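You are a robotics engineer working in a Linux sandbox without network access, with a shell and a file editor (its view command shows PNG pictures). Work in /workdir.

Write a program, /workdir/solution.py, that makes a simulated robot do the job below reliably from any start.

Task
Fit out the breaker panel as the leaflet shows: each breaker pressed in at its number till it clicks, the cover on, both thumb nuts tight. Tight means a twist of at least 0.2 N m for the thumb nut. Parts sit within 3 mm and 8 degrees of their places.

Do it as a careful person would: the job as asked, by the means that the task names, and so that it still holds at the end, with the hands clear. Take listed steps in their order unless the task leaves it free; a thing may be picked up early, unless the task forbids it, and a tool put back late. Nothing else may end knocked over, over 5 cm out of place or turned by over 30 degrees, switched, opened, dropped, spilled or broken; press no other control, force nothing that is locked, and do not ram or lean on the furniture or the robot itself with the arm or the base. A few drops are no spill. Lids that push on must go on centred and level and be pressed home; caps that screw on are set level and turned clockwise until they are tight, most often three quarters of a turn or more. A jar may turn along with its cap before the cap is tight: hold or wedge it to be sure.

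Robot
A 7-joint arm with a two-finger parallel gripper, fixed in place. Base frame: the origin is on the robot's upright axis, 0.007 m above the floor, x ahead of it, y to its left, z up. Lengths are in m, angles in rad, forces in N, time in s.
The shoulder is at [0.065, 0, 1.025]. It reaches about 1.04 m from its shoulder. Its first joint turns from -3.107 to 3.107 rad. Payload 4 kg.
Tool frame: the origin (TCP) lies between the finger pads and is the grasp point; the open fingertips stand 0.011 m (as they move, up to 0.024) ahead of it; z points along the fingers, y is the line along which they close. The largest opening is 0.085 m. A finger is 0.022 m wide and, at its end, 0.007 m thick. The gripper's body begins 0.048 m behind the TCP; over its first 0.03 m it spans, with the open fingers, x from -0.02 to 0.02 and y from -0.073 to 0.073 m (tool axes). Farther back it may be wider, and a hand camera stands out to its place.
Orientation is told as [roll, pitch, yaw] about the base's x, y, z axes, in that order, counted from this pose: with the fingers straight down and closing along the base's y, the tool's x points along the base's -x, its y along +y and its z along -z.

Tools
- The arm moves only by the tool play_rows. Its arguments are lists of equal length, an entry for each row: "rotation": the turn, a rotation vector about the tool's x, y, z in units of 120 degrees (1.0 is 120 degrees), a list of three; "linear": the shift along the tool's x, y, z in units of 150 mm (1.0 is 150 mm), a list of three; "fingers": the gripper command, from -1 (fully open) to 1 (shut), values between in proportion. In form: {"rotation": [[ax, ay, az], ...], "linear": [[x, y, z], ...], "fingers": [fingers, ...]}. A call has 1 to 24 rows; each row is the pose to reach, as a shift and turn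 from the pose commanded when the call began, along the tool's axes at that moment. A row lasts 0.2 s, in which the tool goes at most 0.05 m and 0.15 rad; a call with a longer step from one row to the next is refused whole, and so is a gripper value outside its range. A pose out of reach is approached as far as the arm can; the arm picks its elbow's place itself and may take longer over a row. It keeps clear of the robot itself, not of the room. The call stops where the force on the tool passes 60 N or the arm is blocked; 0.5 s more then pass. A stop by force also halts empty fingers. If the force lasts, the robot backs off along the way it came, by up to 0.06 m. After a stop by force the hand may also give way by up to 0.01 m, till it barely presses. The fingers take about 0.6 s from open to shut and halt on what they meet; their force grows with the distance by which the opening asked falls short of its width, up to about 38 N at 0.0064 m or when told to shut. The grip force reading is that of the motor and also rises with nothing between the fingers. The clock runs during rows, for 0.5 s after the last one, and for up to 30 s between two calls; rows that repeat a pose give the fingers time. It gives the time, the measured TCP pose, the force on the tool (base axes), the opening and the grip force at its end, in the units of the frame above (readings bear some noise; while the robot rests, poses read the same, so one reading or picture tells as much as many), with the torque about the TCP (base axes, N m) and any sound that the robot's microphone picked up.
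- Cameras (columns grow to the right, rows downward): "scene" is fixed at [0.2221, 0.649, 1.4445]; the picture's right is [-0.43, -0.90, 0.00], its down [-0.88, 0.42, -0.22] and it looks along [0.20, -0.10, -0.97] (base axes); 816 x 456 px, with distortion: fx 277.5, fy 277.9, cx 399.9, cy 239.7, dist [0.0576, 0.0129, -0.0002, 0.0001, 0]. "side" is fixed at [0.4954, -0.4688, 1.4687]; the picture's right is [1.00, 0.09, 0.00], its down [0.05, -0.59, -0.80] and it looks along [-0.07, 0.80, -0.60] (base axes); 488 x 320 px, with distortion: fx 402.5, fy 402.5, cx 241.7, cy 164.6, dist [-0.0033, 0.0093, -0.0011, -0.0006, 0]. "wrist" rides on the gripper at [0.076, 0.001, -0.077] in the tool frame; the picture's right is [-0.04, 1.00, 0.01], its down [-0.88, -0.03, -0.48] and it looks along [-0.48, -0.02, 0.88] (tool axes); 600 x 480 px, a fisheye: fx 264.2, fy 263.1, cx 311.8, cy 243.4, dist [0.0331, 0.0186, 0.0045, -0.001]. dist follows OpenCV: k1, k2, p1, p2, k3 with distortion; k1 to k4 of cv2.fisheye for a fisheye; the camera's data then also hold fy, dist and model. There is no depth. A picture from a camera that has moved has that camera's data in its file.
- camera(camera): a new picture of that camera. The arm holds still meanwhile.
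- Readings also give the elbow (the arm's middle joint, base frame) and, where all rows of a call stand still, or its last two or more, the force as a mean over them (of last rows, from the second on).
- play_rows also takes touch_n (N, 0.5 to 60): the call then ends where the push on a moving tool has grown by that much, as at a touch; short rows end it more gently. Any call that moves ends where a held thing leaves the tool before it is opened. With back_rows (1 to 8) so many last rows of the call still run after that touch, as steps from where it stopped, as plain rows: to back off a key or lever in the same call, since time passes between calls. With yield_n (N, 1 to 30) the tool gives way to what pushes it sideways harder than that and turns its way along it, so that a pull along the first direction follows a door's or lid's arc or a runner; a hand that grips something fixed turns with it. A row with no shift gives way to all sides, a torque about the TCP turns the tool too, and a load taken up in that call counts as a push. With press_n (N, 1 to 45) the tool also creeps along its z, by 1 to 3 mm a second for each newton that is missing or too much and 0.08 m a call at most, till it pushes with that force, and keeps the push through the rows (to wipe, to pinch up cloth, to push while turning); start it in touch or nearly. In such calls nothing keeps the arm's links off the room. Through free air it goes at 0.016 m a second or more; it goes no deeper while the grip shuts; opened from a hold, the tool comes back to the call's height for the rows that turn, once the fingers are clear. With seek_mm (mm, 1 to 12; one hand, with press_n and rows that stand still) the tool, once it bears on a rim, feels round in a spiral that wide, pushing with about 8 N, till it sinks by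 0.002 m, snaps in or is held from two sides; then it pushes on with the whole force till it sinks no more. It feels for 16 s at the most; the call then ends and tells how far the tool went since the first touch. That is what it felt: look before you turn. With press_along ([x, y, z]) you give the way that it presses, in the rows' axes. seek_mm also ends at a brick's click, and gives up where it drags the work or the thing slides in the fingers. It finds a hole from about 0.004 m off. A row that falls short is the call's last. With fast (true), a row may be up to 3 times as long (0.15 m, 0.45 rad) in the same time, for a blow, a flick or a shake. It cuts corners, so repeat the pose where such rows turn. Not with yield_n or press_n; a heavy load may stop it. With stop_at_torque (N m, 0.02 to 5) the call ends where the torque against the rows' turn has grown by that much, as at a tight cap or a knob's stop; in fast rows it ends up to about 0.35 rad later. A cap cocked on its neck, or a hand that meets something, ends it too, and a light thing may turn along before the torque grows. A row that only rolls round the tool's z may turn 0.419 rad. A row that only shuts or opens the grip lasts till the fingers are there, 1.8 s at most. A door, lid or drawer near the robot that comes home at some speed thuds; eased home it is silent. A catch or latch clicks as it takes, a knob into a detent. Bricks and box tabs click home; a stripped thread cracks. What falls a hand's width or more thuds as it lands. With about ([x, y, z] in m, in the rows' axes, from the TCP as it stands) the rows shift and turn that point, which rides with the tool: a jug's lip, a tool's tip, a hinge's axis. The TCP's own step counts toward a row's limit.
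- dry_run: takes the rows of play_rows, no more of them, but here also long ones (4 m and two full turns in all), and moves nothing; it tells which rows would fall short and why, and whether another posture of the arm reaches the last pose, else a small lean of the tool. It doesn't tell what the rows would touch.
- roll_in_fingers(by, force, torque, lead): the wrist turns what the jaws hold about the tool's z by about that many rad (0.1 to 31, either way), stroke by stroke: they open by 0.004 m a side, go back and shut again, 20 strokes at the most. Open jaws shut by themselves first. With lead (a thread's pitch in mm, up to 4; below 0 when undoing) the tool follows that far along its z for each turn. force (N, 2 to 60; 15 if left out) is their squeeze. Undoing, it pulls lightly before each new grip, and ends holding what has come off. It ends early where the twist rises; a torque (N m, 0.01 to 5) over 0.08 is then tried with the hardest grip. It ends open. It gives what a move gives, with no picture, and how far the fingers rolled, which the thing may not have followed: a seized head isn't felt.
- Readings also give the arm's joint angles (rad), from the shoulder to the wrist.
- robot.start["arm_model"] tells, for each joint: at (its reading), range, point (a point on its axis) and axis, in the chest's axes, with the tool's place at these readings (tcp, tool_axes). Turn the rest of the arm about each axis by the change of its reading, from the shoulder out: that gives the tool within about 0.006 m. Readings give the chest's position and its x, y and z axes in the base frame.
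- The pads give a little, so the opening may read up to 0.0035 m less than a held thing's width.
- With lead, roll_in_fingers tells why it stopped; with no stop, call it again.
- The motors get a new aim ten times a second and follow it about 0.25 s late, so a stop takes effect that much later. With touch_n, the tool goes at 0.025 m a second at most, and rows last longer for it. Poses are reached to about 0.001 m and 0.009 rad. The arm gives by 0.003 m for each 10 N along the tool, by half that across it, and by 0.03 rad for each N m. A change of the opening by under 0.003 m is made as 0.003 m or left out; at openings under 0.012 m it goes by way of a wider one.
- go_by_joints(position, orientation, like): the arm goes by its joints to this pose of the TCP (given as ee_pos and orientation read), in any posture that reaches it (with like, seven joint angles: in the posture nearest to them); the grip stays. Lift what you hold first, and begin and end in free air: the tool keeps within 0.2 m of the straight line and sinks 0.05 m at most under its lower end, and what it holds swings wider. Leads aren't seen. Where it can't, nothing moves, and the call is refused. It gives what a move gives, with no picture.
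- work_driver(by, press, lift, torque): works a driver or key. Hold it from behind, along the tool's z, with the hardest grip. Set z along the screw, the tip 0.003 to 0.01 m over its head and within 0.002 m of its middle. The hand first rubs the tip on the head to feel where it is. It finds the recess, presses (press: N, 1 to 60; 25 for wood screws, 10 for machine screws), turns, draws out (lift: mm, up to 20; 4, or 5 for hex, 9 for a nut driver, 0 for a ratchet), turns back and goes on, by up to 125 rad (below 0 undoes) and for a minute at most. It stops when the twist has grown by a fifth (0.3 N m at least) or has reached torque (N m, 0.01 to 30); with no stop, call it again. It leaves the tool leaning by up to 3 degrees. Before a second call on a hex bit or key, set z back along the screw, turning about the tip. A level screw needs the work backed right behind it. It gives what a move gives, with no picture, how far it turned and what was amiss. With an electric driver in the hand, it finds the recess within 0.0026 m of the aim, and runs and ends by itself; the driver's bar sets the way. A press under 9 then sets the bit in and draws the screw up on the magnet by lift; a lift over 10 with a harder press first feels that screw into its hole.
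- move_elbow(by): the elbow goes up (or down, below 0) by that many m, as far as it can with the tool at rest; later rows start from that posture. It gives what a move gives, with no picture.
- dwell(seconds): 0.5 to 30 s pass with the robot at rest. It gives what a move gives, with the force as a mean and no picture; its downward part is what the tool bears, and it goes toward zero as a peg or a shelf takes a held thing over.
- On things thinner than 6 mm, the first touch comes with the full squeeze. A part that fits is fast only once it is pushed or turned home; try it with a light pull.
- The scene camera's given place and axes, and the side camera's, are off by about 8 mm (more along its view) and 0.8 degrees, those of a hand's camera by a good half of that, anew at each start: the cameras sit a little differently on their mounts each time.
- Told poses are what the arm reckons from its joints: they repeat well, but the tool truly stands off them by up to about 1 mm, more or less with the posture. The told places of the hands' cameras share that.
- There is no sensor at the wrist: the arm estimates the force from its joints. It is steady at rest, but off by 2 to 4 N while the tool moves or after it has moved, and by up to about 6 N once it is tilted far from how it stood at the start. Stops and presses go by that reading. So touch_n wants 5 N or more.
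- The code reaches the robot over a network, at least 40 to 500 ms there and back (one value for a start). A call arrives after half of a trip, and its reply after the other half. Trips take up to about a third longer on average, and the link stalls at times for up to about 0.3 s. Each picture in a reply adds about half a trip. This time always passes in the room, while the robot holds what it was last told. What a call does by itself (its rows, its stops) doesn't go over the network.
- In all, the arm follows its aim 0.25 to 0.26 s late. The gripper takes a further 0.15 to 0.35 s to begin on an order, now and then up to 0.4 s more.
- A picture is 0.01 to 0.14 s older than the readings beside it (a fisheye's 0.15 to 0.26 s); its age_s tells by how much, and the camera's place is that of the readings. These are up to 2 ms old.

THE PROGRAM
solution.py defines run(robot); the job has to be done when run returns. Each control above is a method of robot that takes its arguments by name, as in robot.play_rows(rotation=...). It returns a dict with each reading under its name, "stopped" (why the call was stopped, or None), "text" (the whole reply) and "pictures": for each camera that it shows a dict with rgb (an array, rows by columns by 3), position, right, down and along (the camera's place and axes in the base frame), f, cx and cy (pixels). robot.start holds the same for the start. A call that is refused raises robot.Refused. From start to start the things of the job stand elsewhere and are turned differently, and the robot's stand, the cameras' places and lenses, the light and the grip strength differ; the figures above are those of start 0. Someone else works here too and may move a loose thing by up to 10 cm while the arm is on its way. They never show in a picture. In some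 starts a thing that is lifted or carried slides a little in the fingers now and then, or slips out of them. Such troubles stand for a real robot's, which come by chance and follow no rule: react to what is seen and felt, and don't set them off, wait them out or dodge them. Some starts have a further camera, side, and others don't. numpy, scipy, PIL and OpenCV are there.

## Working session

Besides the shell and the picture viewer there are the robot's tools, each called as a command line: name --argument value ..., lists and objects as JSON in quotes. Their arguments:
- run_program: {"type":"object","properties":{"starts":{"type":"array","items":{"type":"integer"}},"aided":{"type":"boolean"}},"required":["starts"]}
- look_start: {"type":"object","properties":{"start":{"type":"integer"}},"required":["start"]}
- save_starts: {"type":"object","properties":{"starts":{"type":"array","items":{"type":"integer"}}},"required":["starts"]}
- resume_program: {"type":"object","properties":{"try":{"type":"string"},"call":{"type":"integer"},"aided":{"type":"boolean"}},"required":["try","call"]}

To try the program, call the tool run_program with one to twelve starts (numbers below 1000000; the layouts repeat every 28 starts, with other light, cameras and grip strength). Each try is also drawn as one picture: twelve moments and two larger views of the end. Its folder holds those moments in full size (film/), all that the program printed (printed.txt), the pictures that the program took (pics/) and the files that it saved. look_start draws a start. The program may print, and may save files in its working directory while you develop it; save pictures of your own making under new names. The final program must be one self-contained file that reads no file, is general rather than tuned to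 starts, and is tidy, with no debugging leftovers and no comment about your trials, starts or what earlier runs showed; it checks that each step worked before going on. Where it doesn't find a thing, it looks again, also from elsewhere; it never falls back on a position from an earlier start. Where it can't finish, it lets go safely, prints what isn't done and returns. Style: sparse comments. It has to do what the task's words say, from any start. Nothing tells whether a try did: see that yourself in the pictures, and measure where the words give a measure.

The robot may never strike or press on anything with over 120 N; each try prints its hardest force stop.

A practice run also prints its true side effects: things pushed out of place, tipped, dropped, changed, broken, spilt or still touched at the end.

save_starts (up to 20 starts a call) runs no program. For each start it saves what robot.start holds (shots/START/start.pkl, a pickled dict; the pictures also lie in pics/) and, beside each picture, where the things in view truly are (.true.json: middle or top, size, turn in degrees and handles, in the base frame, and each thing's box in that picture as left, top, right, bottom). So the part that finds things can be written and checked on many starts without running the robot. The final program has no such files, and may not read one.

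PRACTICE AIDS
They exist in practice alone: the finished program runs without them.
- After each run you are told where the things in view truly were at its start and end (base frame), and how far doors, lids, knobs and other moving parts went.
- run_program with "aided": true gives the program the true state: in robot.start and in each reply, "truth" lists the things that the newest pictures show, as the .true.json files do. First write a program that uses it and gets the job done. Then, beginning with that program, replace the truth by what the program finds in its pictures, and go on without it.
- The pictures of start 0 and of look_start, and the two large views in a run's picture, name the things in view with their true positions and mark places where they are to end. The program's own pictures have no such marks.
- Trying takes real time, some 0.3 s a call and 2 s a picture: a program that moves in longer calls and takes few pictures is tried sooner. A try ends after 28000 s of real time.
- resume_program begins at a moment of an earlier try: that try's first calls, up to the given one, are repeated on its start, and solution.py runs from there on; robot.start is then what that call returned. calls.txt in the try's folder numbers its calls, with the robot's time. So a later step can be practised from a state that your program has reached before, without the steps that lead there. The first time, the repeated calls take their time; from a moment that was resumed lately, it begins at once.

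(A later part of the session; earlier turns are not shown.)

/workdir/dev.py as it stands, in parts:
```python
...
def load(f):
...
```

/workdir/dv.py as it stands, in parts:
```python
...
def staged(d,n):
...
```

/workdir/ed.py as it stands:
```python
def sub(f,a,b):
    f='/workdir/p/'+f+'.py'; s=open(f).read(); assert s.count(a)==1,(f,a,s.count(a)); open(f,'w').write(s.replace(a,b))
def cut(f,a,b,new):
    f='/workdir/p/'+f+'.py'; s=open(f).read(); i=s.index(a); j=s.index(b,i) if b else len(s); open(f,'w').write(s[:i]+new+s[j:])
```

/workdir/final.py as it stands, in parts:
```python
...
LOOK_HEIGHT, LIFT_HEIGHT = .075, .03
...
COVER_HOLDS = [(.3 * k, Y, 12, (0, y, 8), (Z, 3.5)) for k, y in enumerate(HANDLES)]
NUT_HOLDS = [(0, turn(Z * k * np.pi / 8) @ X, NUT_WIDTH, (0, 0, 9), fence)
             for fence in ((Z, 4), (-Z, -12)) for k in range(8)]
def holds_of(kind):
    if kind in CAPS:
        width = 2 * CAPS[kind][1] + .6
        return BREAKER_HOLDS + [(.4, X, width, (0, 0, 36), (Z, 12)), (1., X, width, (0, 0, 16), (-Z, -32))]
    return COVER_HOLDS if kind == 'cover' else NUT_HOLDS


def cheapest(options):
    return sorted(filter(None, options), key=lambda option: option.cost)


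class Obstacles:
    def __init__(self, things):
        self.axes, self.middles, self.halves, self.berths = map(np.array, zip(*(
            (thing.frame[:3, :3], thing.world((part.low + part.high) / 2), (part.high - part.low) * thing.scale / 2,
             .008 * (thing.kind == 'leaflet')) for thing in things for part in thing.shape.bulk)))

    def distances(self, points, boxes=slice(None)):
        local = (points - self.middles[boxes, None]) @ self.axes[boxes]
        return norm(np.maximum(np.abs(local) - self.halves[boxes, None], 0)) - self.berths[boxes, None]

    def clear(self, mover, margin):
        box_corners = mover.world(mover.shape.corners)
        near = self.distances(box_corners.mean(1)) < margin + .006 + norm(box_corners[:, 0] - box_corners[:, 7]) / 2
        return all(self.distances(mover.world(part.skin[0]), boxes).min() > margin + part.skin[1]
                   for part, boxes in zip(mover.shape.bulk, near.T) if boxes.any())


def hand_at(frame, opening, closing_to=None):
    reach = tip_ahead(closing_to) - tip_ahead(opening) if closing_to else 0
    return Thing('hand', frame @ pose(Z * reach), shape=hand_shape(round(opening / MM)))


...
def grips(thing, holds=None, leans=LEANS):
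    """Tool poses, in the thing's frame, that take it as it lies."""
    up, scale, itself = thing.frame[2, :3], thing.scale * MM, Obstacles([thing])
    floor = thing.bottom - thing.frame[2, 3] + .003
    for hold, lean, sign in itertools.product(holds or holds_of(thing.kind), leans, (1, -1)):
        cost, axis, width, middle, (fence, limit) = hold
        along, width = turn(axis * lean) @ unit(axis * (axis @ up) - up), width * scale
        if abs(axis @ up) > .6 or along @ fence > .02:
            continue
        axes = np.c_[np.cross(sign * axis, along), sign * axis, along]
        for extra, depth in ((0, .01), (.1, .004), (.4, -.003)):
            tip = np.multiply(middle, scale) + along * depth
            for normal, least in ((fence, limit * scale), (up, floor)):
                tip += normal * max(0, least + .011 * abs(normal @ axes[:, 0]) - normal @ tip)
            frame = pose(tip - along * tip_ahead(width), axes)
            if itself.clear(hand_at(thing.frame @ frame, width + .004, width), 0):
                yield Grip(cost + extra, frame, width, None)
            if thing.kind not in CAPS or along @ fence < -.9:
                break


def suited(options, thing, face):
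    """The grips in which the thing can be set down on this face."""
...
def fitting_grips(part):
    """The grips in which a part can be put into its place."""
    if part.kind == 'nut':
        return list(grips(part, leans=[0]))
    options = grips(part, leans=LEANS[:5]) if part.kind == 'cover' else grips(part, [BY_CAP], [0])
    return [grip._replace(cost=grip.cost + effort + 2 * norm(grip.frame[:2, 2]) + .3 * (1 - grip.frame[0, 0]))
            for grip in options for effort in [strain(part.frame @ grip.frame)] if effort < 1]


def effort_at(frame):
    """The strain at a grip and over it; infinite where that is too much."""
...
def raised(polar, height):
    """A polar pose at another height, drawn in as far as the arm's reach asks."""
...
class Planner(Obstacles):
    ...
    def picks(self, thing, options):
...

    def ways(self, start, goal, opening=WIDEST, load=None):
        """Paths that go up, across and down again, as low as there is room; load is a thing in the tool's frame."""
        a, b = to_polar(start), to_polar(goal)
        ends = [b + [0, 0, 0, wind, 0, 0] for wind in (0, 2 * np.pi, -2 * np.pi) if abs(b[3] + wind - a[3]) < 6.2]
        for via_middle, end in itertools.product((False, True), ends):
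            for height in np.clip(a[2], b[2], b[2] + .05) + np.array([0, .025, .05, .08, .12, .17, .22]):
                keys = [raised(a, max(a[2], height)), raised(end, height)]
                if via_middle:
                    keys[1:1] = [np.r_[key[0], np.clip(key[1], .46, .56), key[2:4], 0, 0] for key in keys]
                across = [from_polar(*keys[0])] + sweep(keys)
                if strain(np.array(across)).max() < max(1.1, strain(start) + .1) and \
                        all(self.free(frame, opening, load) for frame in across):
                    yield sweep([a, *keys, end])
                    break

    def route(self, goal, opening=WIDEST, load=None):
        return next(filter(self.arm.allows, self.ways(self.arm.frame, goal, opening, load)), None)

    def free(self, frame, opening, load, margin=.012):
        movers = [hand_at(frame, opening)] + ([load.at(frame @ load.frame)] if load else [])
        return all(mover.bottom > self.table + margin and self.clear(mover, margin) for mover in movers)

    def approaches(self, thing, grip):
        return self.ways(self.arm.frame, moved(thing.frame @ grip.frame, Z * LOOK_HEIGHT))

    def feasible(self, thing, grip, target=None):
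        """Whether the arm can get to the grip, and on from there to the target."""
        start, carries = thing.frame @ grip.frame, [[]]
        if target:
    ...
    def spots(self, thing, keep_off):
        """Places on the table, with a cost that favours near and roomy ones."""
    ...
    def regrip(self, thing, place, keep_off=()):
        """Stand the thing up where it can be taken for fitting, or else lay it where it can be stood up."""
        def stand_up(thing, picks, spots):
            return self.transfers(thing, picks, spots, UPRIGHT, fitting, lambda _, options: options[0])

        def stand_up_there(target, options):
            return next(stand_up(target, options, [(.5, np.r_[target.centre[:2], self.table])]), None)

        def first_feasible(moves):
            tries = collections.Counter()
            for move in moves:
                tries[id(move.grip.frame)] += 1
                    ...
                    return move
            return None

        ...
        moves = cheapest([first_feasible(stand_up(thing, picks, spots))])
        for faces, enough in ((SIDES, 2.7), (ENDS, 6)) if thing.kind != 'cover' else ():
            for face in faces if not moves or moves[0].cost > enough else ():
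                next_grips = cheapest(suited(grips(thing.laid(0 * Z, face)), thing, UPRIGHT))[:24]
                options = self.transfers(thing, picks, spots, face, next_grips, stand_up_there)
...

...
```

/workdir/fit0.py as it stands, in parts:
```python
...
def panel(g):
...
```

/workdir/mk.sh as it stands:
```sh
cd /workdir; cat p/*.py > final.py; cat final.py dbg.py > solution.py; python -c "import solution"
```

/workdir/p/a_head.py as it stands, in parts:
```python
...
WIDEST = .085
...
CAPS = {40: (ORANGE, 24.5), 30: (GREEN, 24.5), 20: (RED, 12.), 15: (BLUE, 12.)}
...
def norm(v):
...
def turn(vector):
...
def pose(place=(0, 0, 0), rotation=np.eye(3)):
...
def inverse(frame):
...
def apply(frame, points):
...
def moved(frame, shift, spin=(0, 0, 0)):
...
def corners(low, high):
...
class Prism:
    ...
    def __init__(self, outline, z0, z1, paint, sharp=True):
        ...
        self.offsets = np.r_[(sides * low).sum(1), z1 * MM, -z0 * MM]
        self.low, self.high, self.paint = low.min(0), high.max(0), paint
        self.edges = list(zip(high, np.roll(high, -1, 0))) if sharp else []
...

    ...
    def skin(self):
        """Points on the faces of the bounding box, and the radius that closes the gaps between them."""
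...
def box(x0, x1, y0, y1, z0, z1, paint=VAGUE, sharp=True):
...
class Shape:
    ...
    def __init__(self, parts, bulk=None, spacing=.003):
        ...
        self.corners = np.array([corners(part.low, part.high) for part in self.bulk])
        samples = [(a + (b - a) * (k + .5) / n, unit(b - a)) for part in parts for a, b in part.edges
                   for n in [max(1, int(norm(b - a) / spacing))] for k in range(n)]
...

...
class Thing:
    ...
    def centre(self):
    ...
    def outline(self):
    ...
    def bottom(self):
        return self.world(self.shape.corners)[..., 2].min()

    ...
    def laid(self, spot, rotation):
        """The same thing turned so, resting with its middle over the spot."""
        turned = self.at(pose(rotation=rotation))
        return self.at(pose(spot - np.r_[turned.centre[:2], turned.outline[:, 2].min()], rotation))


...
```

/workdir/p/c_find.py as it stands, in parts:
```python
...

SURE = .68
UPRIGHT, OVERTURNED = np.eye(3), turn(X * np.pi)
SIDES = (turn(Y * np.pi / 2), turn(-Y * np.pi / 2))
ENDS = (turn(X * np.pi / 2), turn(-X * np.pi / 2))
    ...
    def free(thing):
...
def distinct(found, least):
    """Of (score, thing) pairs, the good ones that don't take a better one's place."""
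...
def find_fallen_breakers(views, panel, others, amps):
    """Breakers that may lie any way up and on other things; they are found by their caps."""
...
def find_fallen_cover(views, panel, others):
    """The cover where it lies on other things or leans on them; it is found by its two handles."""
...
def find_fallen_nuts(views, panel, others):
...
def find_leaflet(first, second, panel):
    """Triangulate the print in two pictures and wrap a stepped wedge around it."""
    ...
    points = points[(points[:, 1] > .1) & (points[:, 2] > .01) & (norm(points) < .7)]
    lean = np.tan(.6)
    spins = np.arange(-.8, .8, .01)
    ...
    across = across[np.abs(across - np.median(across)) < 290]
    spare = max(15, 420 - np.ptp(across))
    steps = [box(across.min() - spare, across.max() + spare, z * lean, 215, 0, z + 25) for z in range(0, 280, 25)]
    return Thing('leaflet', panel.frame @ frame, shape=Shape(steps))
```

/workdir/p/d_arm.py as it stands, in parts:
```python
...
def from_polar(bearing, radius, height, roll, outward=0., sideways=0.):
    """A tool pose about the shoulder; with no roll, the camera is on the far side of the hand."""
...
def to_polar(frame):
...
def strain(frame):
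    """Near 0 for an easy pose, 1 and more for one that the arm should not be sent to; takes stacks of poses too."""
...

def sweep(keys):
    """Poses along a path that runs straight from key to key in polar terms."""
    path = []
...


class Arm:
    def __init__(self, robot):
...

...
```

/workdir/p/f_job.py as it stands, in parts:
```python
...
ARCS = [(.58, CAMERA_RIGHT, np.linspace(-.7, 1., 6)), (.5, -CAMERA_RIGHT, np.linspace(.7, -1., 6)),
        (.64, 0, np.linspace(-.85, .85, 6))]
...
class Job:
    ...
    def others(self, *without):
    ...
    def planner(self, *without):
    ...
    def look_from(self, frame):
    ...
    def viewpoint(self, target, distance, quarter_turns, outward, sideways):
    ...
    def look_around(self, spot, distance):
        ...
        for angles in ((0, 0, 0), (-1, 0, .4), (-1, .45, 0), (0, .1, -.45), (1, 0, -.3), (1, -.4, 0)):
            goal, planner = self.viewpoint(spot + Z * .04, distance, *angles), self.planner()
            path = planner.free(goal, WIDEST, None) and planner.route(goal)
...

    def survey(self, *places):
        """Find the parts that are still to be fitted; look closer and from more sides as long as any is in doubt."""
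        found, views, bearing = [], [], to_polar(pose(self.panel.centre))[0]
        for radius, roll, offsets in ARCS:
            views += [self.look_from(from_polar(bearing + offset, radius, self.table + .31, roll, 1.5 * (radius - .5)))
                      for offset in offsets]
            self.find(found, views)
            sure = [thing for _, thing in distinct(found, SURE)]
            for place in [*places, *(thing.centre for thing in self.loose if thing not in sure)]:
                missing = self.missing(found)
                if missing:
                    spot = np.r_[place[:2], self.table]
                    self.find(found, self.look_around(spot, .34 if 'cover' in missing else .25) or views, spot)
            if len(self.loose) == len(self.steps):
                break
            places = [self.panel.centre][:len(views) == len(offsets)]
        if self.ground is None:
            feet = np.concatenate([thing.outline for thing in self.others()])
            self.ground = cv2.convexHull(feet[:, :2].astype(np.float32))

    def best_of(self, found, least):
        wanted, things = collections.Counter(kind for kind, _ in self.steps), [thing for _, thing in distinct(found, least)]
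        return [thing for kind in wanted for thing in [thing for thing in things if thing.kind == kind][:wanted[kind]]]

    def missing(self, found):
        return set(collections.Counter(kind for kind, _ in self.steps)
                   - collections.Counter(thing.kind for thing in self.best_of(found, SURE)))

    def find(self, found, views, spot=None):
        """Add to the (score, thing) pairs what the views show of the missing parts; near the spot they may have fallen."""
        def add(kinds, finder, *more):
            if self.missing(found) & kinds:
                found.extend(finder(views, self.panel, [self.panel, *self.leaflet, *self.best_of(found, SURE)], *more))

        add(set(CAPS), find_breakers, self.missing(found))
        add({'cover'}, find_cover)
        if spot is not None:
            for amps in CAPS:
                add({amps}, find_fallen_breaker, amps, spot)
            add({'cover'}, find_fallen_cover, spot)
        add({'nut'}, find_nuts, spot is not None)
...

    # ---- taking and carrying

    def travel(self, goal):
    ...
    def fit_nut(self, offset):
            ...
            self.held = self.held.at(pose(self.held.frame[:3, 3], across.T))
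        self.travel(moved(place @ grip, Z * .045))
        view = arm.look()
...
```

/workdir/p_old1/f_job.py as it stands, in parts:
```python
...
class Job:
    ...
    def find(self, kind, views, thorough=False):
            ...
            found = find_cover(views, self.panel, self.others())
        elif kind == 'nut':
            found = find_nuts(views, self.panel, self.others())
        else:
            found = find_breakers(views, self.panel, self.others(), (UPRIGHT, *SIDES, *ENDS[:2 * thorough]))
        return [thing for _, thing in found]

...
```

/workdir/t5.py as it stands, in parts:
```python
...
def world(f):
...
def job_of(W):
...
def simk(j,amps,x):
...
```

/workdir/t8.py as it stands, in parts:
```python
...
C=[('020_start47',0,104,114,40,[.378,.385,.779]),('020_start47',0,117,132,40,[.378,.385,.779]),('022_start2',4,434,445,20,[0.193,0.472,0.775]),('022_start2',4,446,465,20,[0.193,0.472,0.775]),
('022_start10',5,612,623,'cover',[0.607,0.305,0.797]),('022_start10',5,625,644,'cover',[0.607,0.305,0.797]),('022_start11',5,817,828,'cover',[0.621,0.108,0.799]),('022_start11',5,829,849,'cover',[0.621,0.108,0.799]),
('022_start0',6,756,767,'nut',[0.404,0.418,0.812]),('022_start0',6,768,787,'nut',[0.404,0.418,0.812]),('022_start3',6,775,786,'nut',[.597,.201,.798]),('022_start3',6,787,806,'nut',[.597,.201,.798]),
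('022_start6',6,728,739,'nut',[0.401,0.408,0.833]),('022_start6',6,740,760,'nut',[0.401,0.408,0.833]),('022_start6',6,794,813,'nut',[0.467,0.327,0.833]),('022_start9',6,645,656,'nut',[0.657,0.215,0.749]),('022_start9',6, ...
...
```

```bash
cd /workdir && python - <<'E'
from ed import *
sub('c_find',"lean = np.tan(.6)","lean = np.tan(LEAFLET_LEAN)")
sub('c_find',"SURE = .68\n","SURE, LEAFLET_LEAN = .68, .53\n")
sub('c_find',"""    spare = max(15, 420 - np.ptp(across))
    steps = [box(across.min() - spare, across.max() + spare, z * lean, 215, 0, z + 25) for z in range(0, 280, 25)]
""","""    left, right = [across.min(), across.max()] + np.array([-1, 1]) * max(15, 420 - np.ptp(across))
    steps = [box(left, right, (z - 12) * lean, 200, 0, z) for z in range(25, 301, 25)]
""")
cut('e_plan',"class Obstacles:","def hand_at","""class Obstacles:
    def __init__(self, things):
        self.axes, self.middles, self.halves, self.caution = map(np.array, zip(*(
            (thing.frame[:3, :3], thing.world((part.low + part.high) / 2), (part.high - part.low) * thing.scale / 2,
             [2.3 if thing.kind == 'leaflet' else 1]) for thing in things for part in thing.shape.bulk)))

    def distances(self, points, boxes=slice(None)):
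        local = (points - self.middles[boxes, None]) @ self.axes[boxes]
        return norm(np.maximum(np.abs(local) - self.halves[boxes, None], 0))

    def clear(self, mover, margin):
        ends, margins = mover.world(mover.shape.corners[:, ::7]), margin * self.caution
        near = self.distances(ends.mean(1)) < margins + .006 + norm(ends[:, 0] - ends[:, 1]) / 2
        return all((self.distances(mover.world(part.skin[0]), boxes) > margins[boxes] + part.skin[1]).all()
                   for part, boxes in zip(mover.shape.bulk, near.T) if boxes.any())


""")
cut('d_arm',"def sweep(keys):","class Arm:","""def stations(keys):
    \"\"\"Polar poses, a row apart, along a path that runs straight from key to key in polar terms.\"\"\"
    path = []
    for a, b in zip(keys, keys[1:]):
        d = b - a
        count = int(max(norm(d[:3] * [max(a[1], b[1]), 1, 1]) / .035, (abs(d[0] + d[3]) + norm(d[4:])) / .125) + .99)
        path += [a + d * k / count for k in range(1, count + 1)]
    return path or keys[-1:]


def sweep(keys):
    return [from_polar(*station) for station in stations(keys)]


""")
cut('e_plan',"    def ways(self","    def route(","""    def ways(self, start, goal, opening=WIDEST, load=None):
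        \"\"\"Paths that go up, across and down again, as low as there is room; load is a thing in the tool's frame.\"\"\"
        def passable(keys, margin=.012):
            path = [from_polar(*keys[0])] + sweep(keys)
            return strain(np.array(path)).max() < max(1.1, strain(start) + .1) and \\
                all(self.free(frame, opening, load, margin) for frame in path)

        a, b = to_polar(start), to_polar(goal)
        ends = [b + [0, 0, 0, wind, 0, 0] for wind in (0, 2 * np.pi, -2 * np.pi) if abs(b[3] + wind - a[3]) < 6.2]
        for via_middle, end in itertools.product((False, True), ends):
            for height in np.clip(a[2], b[2], b[2] + .05) + np.array([0, .012, .025, .05, .08, .12, .17, .22]):
                keys = [raised(a, max(a[2], height)), raised(end, height)]
                if via_middle:
                    keys[1:1] = [np.r_[key[0], np.clip(key[1], .46, .56), key[2:4], 0, 0] for key in keys]
                if not passable(keys):
                    continue
                # A load stays close over the table until it has to be raised.
                high = stations(keys) if load and height > a[2] + .02 else []
                low = list(itertools.takewhile(lambda key: passable([key], .02), (raised(key, a[2]) for key in high)))
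                while low and not passable([low[-1], high[len(low) - 1]], .02):
                    low.pop()
                if low:
                    rise = [from_polar(*key) for key in low] + sweep([low[-1], high[len(low) - 1]])
                    yield rise + [from_polar(*key) for key in high[len(low) - 1:]] + sweep([keys[-1], end])
                yield sweep([a, *keys, end])
                break

""")
sub('e_plan',"""        for faces, enough in ((SIDES, 2.7), (ENDS, 6)) if thing.kind != 'cover' else ():
""","""        others = [SIDES[0] @ turn(Z * k * np.pi / 4) for k in (1, 2, 3, 5, 6, 7)] if thing.kind == 'nut' else ENDS
        for faces, enough in ((SIDES, 2.7), (others, 6)) if thing.kind != 'cover' else ():
""")
cut('f_job',"    def survey(self","    # ---- taking","""    def survey(self, *places):
        \"\"\"Find the parts that are still to be fitted; look closer and from more sides as long as any is in doubt.\"\"\"
        found, views, bearing = [], [], to_polar(pose(self.panel.centre))[0]
        for radius, roll, offsets in ARCS:
            views += [self.look_from(from_polar(bearing + offset, radius, self.table + .31, roll, 1.5 * (radius - .5)))
                      for offset in offsets]
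            self.find(found, views)
            for place in [*(thing.centre for thing in self.loose if thing not in self.best_of(found, SURE)), *places]:
                if self.missing(found):
                    self.find(found, self.look_around(place, .34 if 'cover' in self.missing(found) else .25) or views)
            if len(self.loose) == len(self.steps):
                break
            places = [self.panel.centre] if places and len(views) == len(offsets) else []
        if self.ground is None:
            feet = np.concatenate([thing.outline for thing in self.others()])
            self.ground = cv2.convexHull(feet[:, :2].astype(np.float32))

    def wanted(self):
        return collections.Counter(kind for kind, _ in self.steps)

    def best_of(self, found, least):
        things = [thing for _, thing in distinct(found, least)]
        return [thing for kind, count in self.wanted().items()
                for thing in [thing for thing in things if thing.kind == kind][:count]]

    def missing(self, found):
        return set(self.wanted() - collections.Counter(thing.kind for thing in self.best_of(found, SURE)))

    def find(self, found, views):
        \"\"\"Add to the (score, thing) pairs what the views show of the missing parts.\"\"\"
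        def add(kinds, finder, *more):
            if self.missing(found) & kinds:
                found.extend(finder(views, self.panel, [self.panel, *self.leaflet, *self.best_of(found, SURE)], *more))

        add(set(CAPS), find_breakers, self.missing(found))
        add({'cover'}, find_cover)
        add({'cover'}, find_fallen_cover)
        for amps in CAPS:
            add({amps}, find_fallen_breakers, amps)
        add({'nut'}, find_nuts)
        add({'nut'}, find_fallen_nuts)
        self.loose = self.best_of(found, .5)

""")
sub('f_job',"self.viewpoint(spot + Z * .04, distance, *angles)","self.viewpoint(np.r_[spot[:2], self.table + .04], distance, *angles)")
sub('f_job',"self.travel(moved(place @ grip, Z * .045))","self.travel(moved(place @ grip, Z * .032))")
E
sh mk.sh; cat > t6.py <<'E'
from t5 import *
from t8 import C
def one(c):
    d,n,a,b,k,t=c; P,O,V,W=staged('runs/'+d,n); vs=V(a,b)
    va=V(0,40); O[1]=next(filter(None,(find_leaflet(x,y,P) for x,y in zip(va,va[1:]) if abs(to_polar(x.tool)[4]-.3)<.02 and abs(to_polar(y.tool)[4]-.3)<.02)))
    r=find_fallen_breakers(vs,P,O,k) if k in CAPS else find_fallen_cover(vs,P,O) if k=='cover' else find_fallen_nuts(vs,P,O)
    if not r: return f'{d} none'
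    x=min(r,key=lambda e:norm(e[1].centre-t))[1]
    j=job_of(W); j.leaflet=O[1:]; j.loose=[x]+([w for w in j.loose if w.kind!=k] if k==40 else [])
    pickle.dump(x.frame,open(f'v/fallen_{d}_{a}.pkl','wb'))
    return f'{d} tilt {np.degrees(np.arccos(x.frame[2,2])):.1f} '+simk(j,k,0)
from multiprocessing import Pool
for l in Pool(2).imap(one,[C[i] for i in (1,3,5,7,9,11,13,14,16)]): print(l,flush=True)
E
OMP_NUM_THREADS=1 python t6.py 2>&1 | tail
```

```text
020_start47 tilt 85.0 40 S3.0 U1.0 F0.1
022_start2 tilt 18.0 20 U1.1 F0.0
022_start10 tilt 19.0 cover F0.3
022_start11 tilt 30.8 cover F1.2
022_start0 tilt 1.5 nut U1.8 F0.1
022_start3 tilt 179.0 nut FAIL
022_start6 tilt 0.7 nut U1.6 F0.0
022_start6 tilt 1.5 nut U1.6 F0.1
022_start9 tilt 89.1 nut FAIL
```

```bash
cd /workdir && python - <<'E'
from ed import *
sub('e_plan',"""    return COVER_HOLDS if kind == 'cover' else NUT_HOLDS
""","""    if kind == 'nut':
        return NUT_HOLDS + [(.8, axis, width, middle + shift * way, fence) for _, axis, width, middle, fence in NUT_HOLDS
                            for way in (Z, np.cross(Z, axis)) for shift in (-6, 6)]
    return COVER_HOLDS
""")
sub('e_plan',"return list(grips(part, leans=[0]))","return list(grips(part, NUT_HOLDS, [0]))")
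E
sed -i 's/(1,3,5,7,9,11,13,14,16)/(9,11,13,16)/' t6.py; OMP_NUM_THREADS=1 python t6.py 2>&1 | tail
```

```text
022_start0 tilt 1.5 nut U1.8 F0.1
022_start3 tilt 179.0 nut FAIL (3s)
022_start6 tilt 0.7 nut U1.6 F0.0
022_start9 tilt 89.1 nut FAIL
```

```bash
cd /workdir && cat > t7.py <<'E'
from t5 import *
for d,n,a in (('022_start3',6,787),('022_start9',6,657)):
    P,O,V,W=staged('runs/'+d,n)
    va=V(0,40); O[1]=next(filter(None,(find_leaflet(x,y,P) for x,y in zip(va,va[1:]) if abs(to_polar(x.tool)[4]-.3)<.02 and abs(to_polar(y.tool)[4]-.3)<.02)))
    t=Thing('nut',pickle.load(open(f'v/fallen_{d}_{a}.pkl','rb')),P.scale)
    j=job_of(W); j.leaflet=O[1:]; j.loose=[t]; j.arm.frame=from_polar(*to_polar(P.frame)[:2],j.table+.3,-1.57)
    pl=j.planner(t); g=list(grips(t)); pk=pl.picks(t,g); print(len(g),len(pk),[len(suited(pk,t,f)) for f in (UPRIGHT,*SIDES)],[len(suited(g,t,f)) for f in (UPRIGHT,*SIDES)],len(pl.spots(t,())))
    print([len(suited(grips(t.laid(0*Z,f)),t,UPRIGHT)) for f in SIDES], Obstacles(O[1:]).distances(t.centre[None]).min())
    print([(to_polar(t.frame@p.frame).round(2)[3:].tolist(),pl.free(moved(t.frame@p.frame,Z*LOOK_HEIGHT),WIDEST,None,.004)) for p in pk[:6]])
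E
python t7.py
```

```text
220 12 [0, 0, 0] [0, 5, 5] 14
[25, 25] 0.18602731750100313
[([-0.53, 0.0, 0.01], True), ([-0.53, -0.18, 0.11], True), ([-0.54, 0.18, -0.1], True), ([2.6, 0.36, -0.21], True), ([-0.54, 0.36, -0.21], True), ([-0.54, 0.54, -0.32], True)]
120 0 [0, 0, 0] [25, 0, 0] 14
[25, 25] 0.03149004335385859
[]
```

```bash
cd /workdir && cat >> t7.py <<'E'
R=collections.Counter()
for p in g:
    f=t.frame@p.frame; h=hand_at(f,p.width+.009,p.width)
    R[(round(abs(float(f[2,1])),2),bool(effort_at(f)<1),round(float(h.bottom-j.table),3),Obstacles(O[1:]).clear(h,.0015))]+=1
print(R.most_common(12), t.bottom-j.table)
E
python t7.py | tail -1
```

```text
[((0.43, False, -0.012, False), 8), ((0.43, True, -0.009, True), 7), ((0.43, False, -0.007, True), 6), ((0.43, False, -0.009, True), 6), ((0.43, False, -0.01, True), 6), ((0.43, True, -0.01, False), 6), ((0.43, False, -0.01, False), 6), ((0.43, True, -0.009, False), 4), ((0.43, True, -0.012, False), 4), ((0.43, True, -0.005, True), 3), ((0.43, False, -0.005, True), 3), ((0.43, True, -0.014, True), 3)] -0.003634156606706296
```

```bash
cd /workdir && python - <<'E'
from ed import *
sub('a_head',"self.low, self.high, self.paint = low.min(0), high.max(0), paint","self.vertices, self.low, self.high, self.paint = np.r_[low, high], low.min(0), high.max(0), paint")
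sub('a_head',"        samples = [(a + (b - a)","        self.vertices = np.concatenate([part.vertices for part in self.bulk])\n        samples = [(a + (b - a)")
sub('a_head',"return self.world(self.shape.corners)[..., 2].min()","return self.world(self.shape.vertices)[:, 2].min()")
sub('a_head',"turned.outline[:, 2].min()]","turned.bottom]")
sub('e_plan',"if itself.clear(hand_at(","if thing.kind == 'nut' or itself.clear(hand_at(")
sub('e_plan',"[SIDES[0] @ turn(Z * k * np.pi / 4) for k in (1, 2, 3, 5, 6, 7)]","[SIDES[0] @ turn(Z * k * np.pi / 8) for k in range(16)]")
sub('e_plan',"""            for face in faces if not moves or moves[0].cost > enough else ():
""","""            faces = [face for face in faces if (not moves or moves[0].cost > enough) and suited(picks, thing, face)]
            for face in faces[:4]:
""")
E
sed -i 's/(9,11,13,16)/(11,16,9,13)/' t6.py; OMP_NUM_THREADS=1 python t6.py 2>&1 | tail
```

```text
022_start3 tilt 179.0 nut FAIL
022_start9 tilt 89.1 nut U2.2 F0.0
022_start0 tilt 1.5 nut F0.9
022_start6 tilt 0.7 nut F0.9
```

```bash
cd /workdir && cat > t7.py <<'E'
from t5 import *
for d,n,a in (('022_start3',6,787),):
    P,O,V,W=staged('runs/'+d,n)
    t=Thing('nut',pickle.load(open(f'v/fallen_{d}_{a}.pkl','rb')),P.scale)
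    j=job_of(W); j.loose=[t]; j.arm.frame=from_polar(*to_polar(P.frame)[:2],j.table+.3,-1.57)
    pl=j.planner(t); g=list(grips(t)); pk=pl.picks(t,g); F=[SIDES[0] @ turn(Z * k * np.pi / 8) for k in range(16)]
    print(apply(inverse(P.frame),t.centre)/P.scale,len(g),len(pk),[len(suited(pk,t,f)) for f in F],[len(suited(g,t,f)) for f in F])
    print(collections.Counter(round(float(np.degrees(np.arccos(p.frame[2,2])))) for p in pk))
    for p in suited(g,t,F[0]): print(p.cost,np.degrees(np.arccos(p.frame[2,2])).round(),hand_at(t.frame@p.frame,p.width+.009,p.width).bottom-t.bottom)
    t2=t.laid(np.r_[[w for w in W if w.kind=='cover'][0].centre[:2],j.table],OVERTURNED); j.loose=[t2]; print(simk(j,'nut',0))
E
python t7.py
```

```text
[-0.0024  0.0689  0.067 ] 880 25 [0, 0, 0, 0, 0, 0, 0, 0, 0, 0, 0, 0, 0, 0, 0, 0] [5, 5, 5, 5, 5, 5, 5, 5, 5, 5, 5, 5, 5, 5, 5, 5]
Counter({1: 6, 13: 6, 25: 6, 11: 3, 23: 2, 37: 1, 46: 1})
0.8 35.0 0.003876577042771001
0.8 44.0 0.00390871837862905
0.8 44.0 0.0034518246950349107
0.8 53.0 0.003940730973563844
0.8 53.0 -0.017467741015833815
nut S2.7 U0.6 F0.0
```

```bash
cd /workdir && python - <<'E'
from ed import *
cut('e_plan',"    if kind == 'nut':\n        return NUT_HOLDS +","def cheapest","    return COVER_HOLDS if kind == 'cover' else NUT_HOLDS\n\n\n")
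sub('e_plan',"if thing.kind not in CAPS or along @ fence < -.9:","if thing.kind == 'cover' or along @ fence < -.9:")
E
sed -i 's/(11,16,9,13)/(11,16,9,14)/' t6.py; OMP_NUM_THREADS=1 python t6.py 2>&1 | tail; ls v/w*.pkl | wc -l; ls runs/02[02]*/world.pkl | OMP_NUM_THREADS=1 xargs -P2 -n 10 python t5.py | cut -c1-200
```

```text
022_start3 tilt 179.0 nut FAIL
022_start9 tilt 89.1 nut U2.2 F0.0
022_start0 tilt 1.5 nut F0.9
022_start6 tilt 1.5 nut U1.4 F0.1
9
_start10/world.pkl 40 S2.3 U0.9 F0.4 | 20 U1.3 F0.4 | 15 S1.2 U0.5 F0.0 | 30 U1.0 F0.0 | 20 U1.4 F0.3 | cover F0.3 | nut F0.0 | nut F0.0
_start40/world.pkl 40 30S6.3 S5.7 U1.2 F0.1 | 20 S1.4 U0.8 F0.3 | 15 S1.5 U0.6 F0.0 | 30 U1.4 F0.0 | 20 S2.3 U0.5 F0.2 | cover F0.3 | nut F0.3 | nut F0.1
_start11/world.pkl 40 S4.7 U2.4 F0.3 | 20 U2.2 F0.1 | 15 U0.7 F0.4 | 30 S1.3 U0.4 F0.4 | 20 S2.7 U0.6 F0.1 | cover F0.0 | nut F0.4 | nut F0.4
_start41/world.pkl 40 S1.5 U0.7 F0.6 | 20 S2.7 U0.7 F0.1 | 15 U0.9 F0.3 | 30 U1.1 F0.0 | 20 U0.5 F0.3 | cover F0.2 | nut F0.4 | nut F0.2
2_start2/world.pkl 40 S3.9 U1.7 F0.7 | 20 S2.3 U1.4 F0.0 | 15 S2.9 U1.4 F0.3 | 30 S1.2 U0.4 F0.4 | 20 U1.1 F0.0 | cover F0.4 | nut F0.7 | nut F0.6
_start42/world.pkl 40 S3.6 U1.0 F0.0 | 20 U1.3 F0.3 | 15 U1.3 F0.0 | 30 S3.0 U1.2 F0.3 | 20 U0.9 F0.3 | cover F1.2 | nut F0.9 | nut F0.4
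_start43/world.pkl 40 S1.4 U0.6 F0.0 | 20 U1.8 F0.0 | 15 U1.4 F0.3 | 30 U0.6 F0.0 | 20 U0.7 F0.0 | cover F0.8 | nut F0.5 | nut F0.0
2_start3/world.pkl 40 S2.2 U1.3 F0.5 | 20 S1.7 U0.7 F0.2 | 15 S1.4 U0.6 F0.5 | 30 S2.6 U0.7 F0.0 | 20 U0.8 F0.0 | cover F0.1 | nut F0.3 | nut F0.4
_start45/world.pkl 40 U0.9 F0.4 | 20 S2.0 U0.5 F0.3 | 15 F0.7 | 30 S2.8 U0.5 F0.0 | 20 U0.6 F0.0 | cover F0.3 | nut F0.6 | nut F0.6
2_start5/world.pkl 40 S6.2 U3.0 F0.7 | 20 S2.4 U1.1 F0.1 | 15 F0.7 | 30 U1.2 F0.3 | 20 S2.2 U0.5 F0.0 | cover F0.4 | nut F0.1 | nut F0.0
_start47/world.pkl 40 S3.0 U1.1 F0.5 | 20 S2.0 U0.7 F0.1 | 15 U0.9 F0.0 | 30 S2.3 U0.5 F0.0 | 20 U0.6 F0.0 | cover F0.1 | nut F0.6 | nut F0.5
2_start6/world.pkl 40 S3.7 U2.8 F0.7 | 20 U2.0 F0.4 | 15 S1.8 U1.1 F0.0 | 30 U1.1 F0.3 | 20 F0.7 | cover F1.0 | nut F0.5 | nut F0.0
_start48/world.pkl 40 S3.3 U1.0 F0.0 | 20 S2.3 U0.9 F0.0 | 15 S2.8 U0.9 F0.0 | 30 U1.3 F0.4 | 20 S1.3 U0.4 F0.0 | cover F0.5 | nut F0.4 | nut F0.0
2_start7/world.pkl 40 U1.9 F0.0 | 20 U1.9 F0.0 | 15 S3.1 U1.2 F0.3 | 30 U1.0 F0.5 | 20 U0.8 F0.0 | cover F0.0 | nut F0.6 | nut F0.0
_start49/world.pkl 40 U0.6 F0.3 | 20 S2.8 U1.3 F0.1 | 15 F0.7 | 30 U1.3 F0.1 | 20 U0.8 F0.3 | cover F0.1 | nut F0.5 | nut F0.2
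2_start8/world.pkl 40 U1.5 F0.4 | 20 U1.3 F0.0 | 15 S1.4 U0.6 F0.3 | 30 U0.7 F0.0 | 20 U0.6 F0.0 | cover F0.1 | nut F0.7 | nut F0.0
2_start0/world.pkl 40 S2.9 U0.9 F0.3 | 20 U2.4 F0.0 | 15 S2.6 U1.1 F0.4 | 30 U1.9 F0.3 | 20 U1.3 F0.3 | cover F0.4 | nut F0.3 | nut F0.0
2_start9/world.pkl 40 U1.6 F0.2 | 20 U2.1 F0.1 | 15 S1.5 U0.9 F0.0 | 30 S1.7 U0.6 F0.0 | 20 U0.5 F0.0 | cover F0.2 | nut F0.6 | nut F0.4
2_start1/world.pkl 40 U1.4 F0.2 | 20 S1.7 U0.9 F0.5 | 15 U1.2 F0.4 | 30 U0.9 F0.3 | 20 U2.1 F0.3 | cover F0.1 | nut F0.7 | nut F0.3
```

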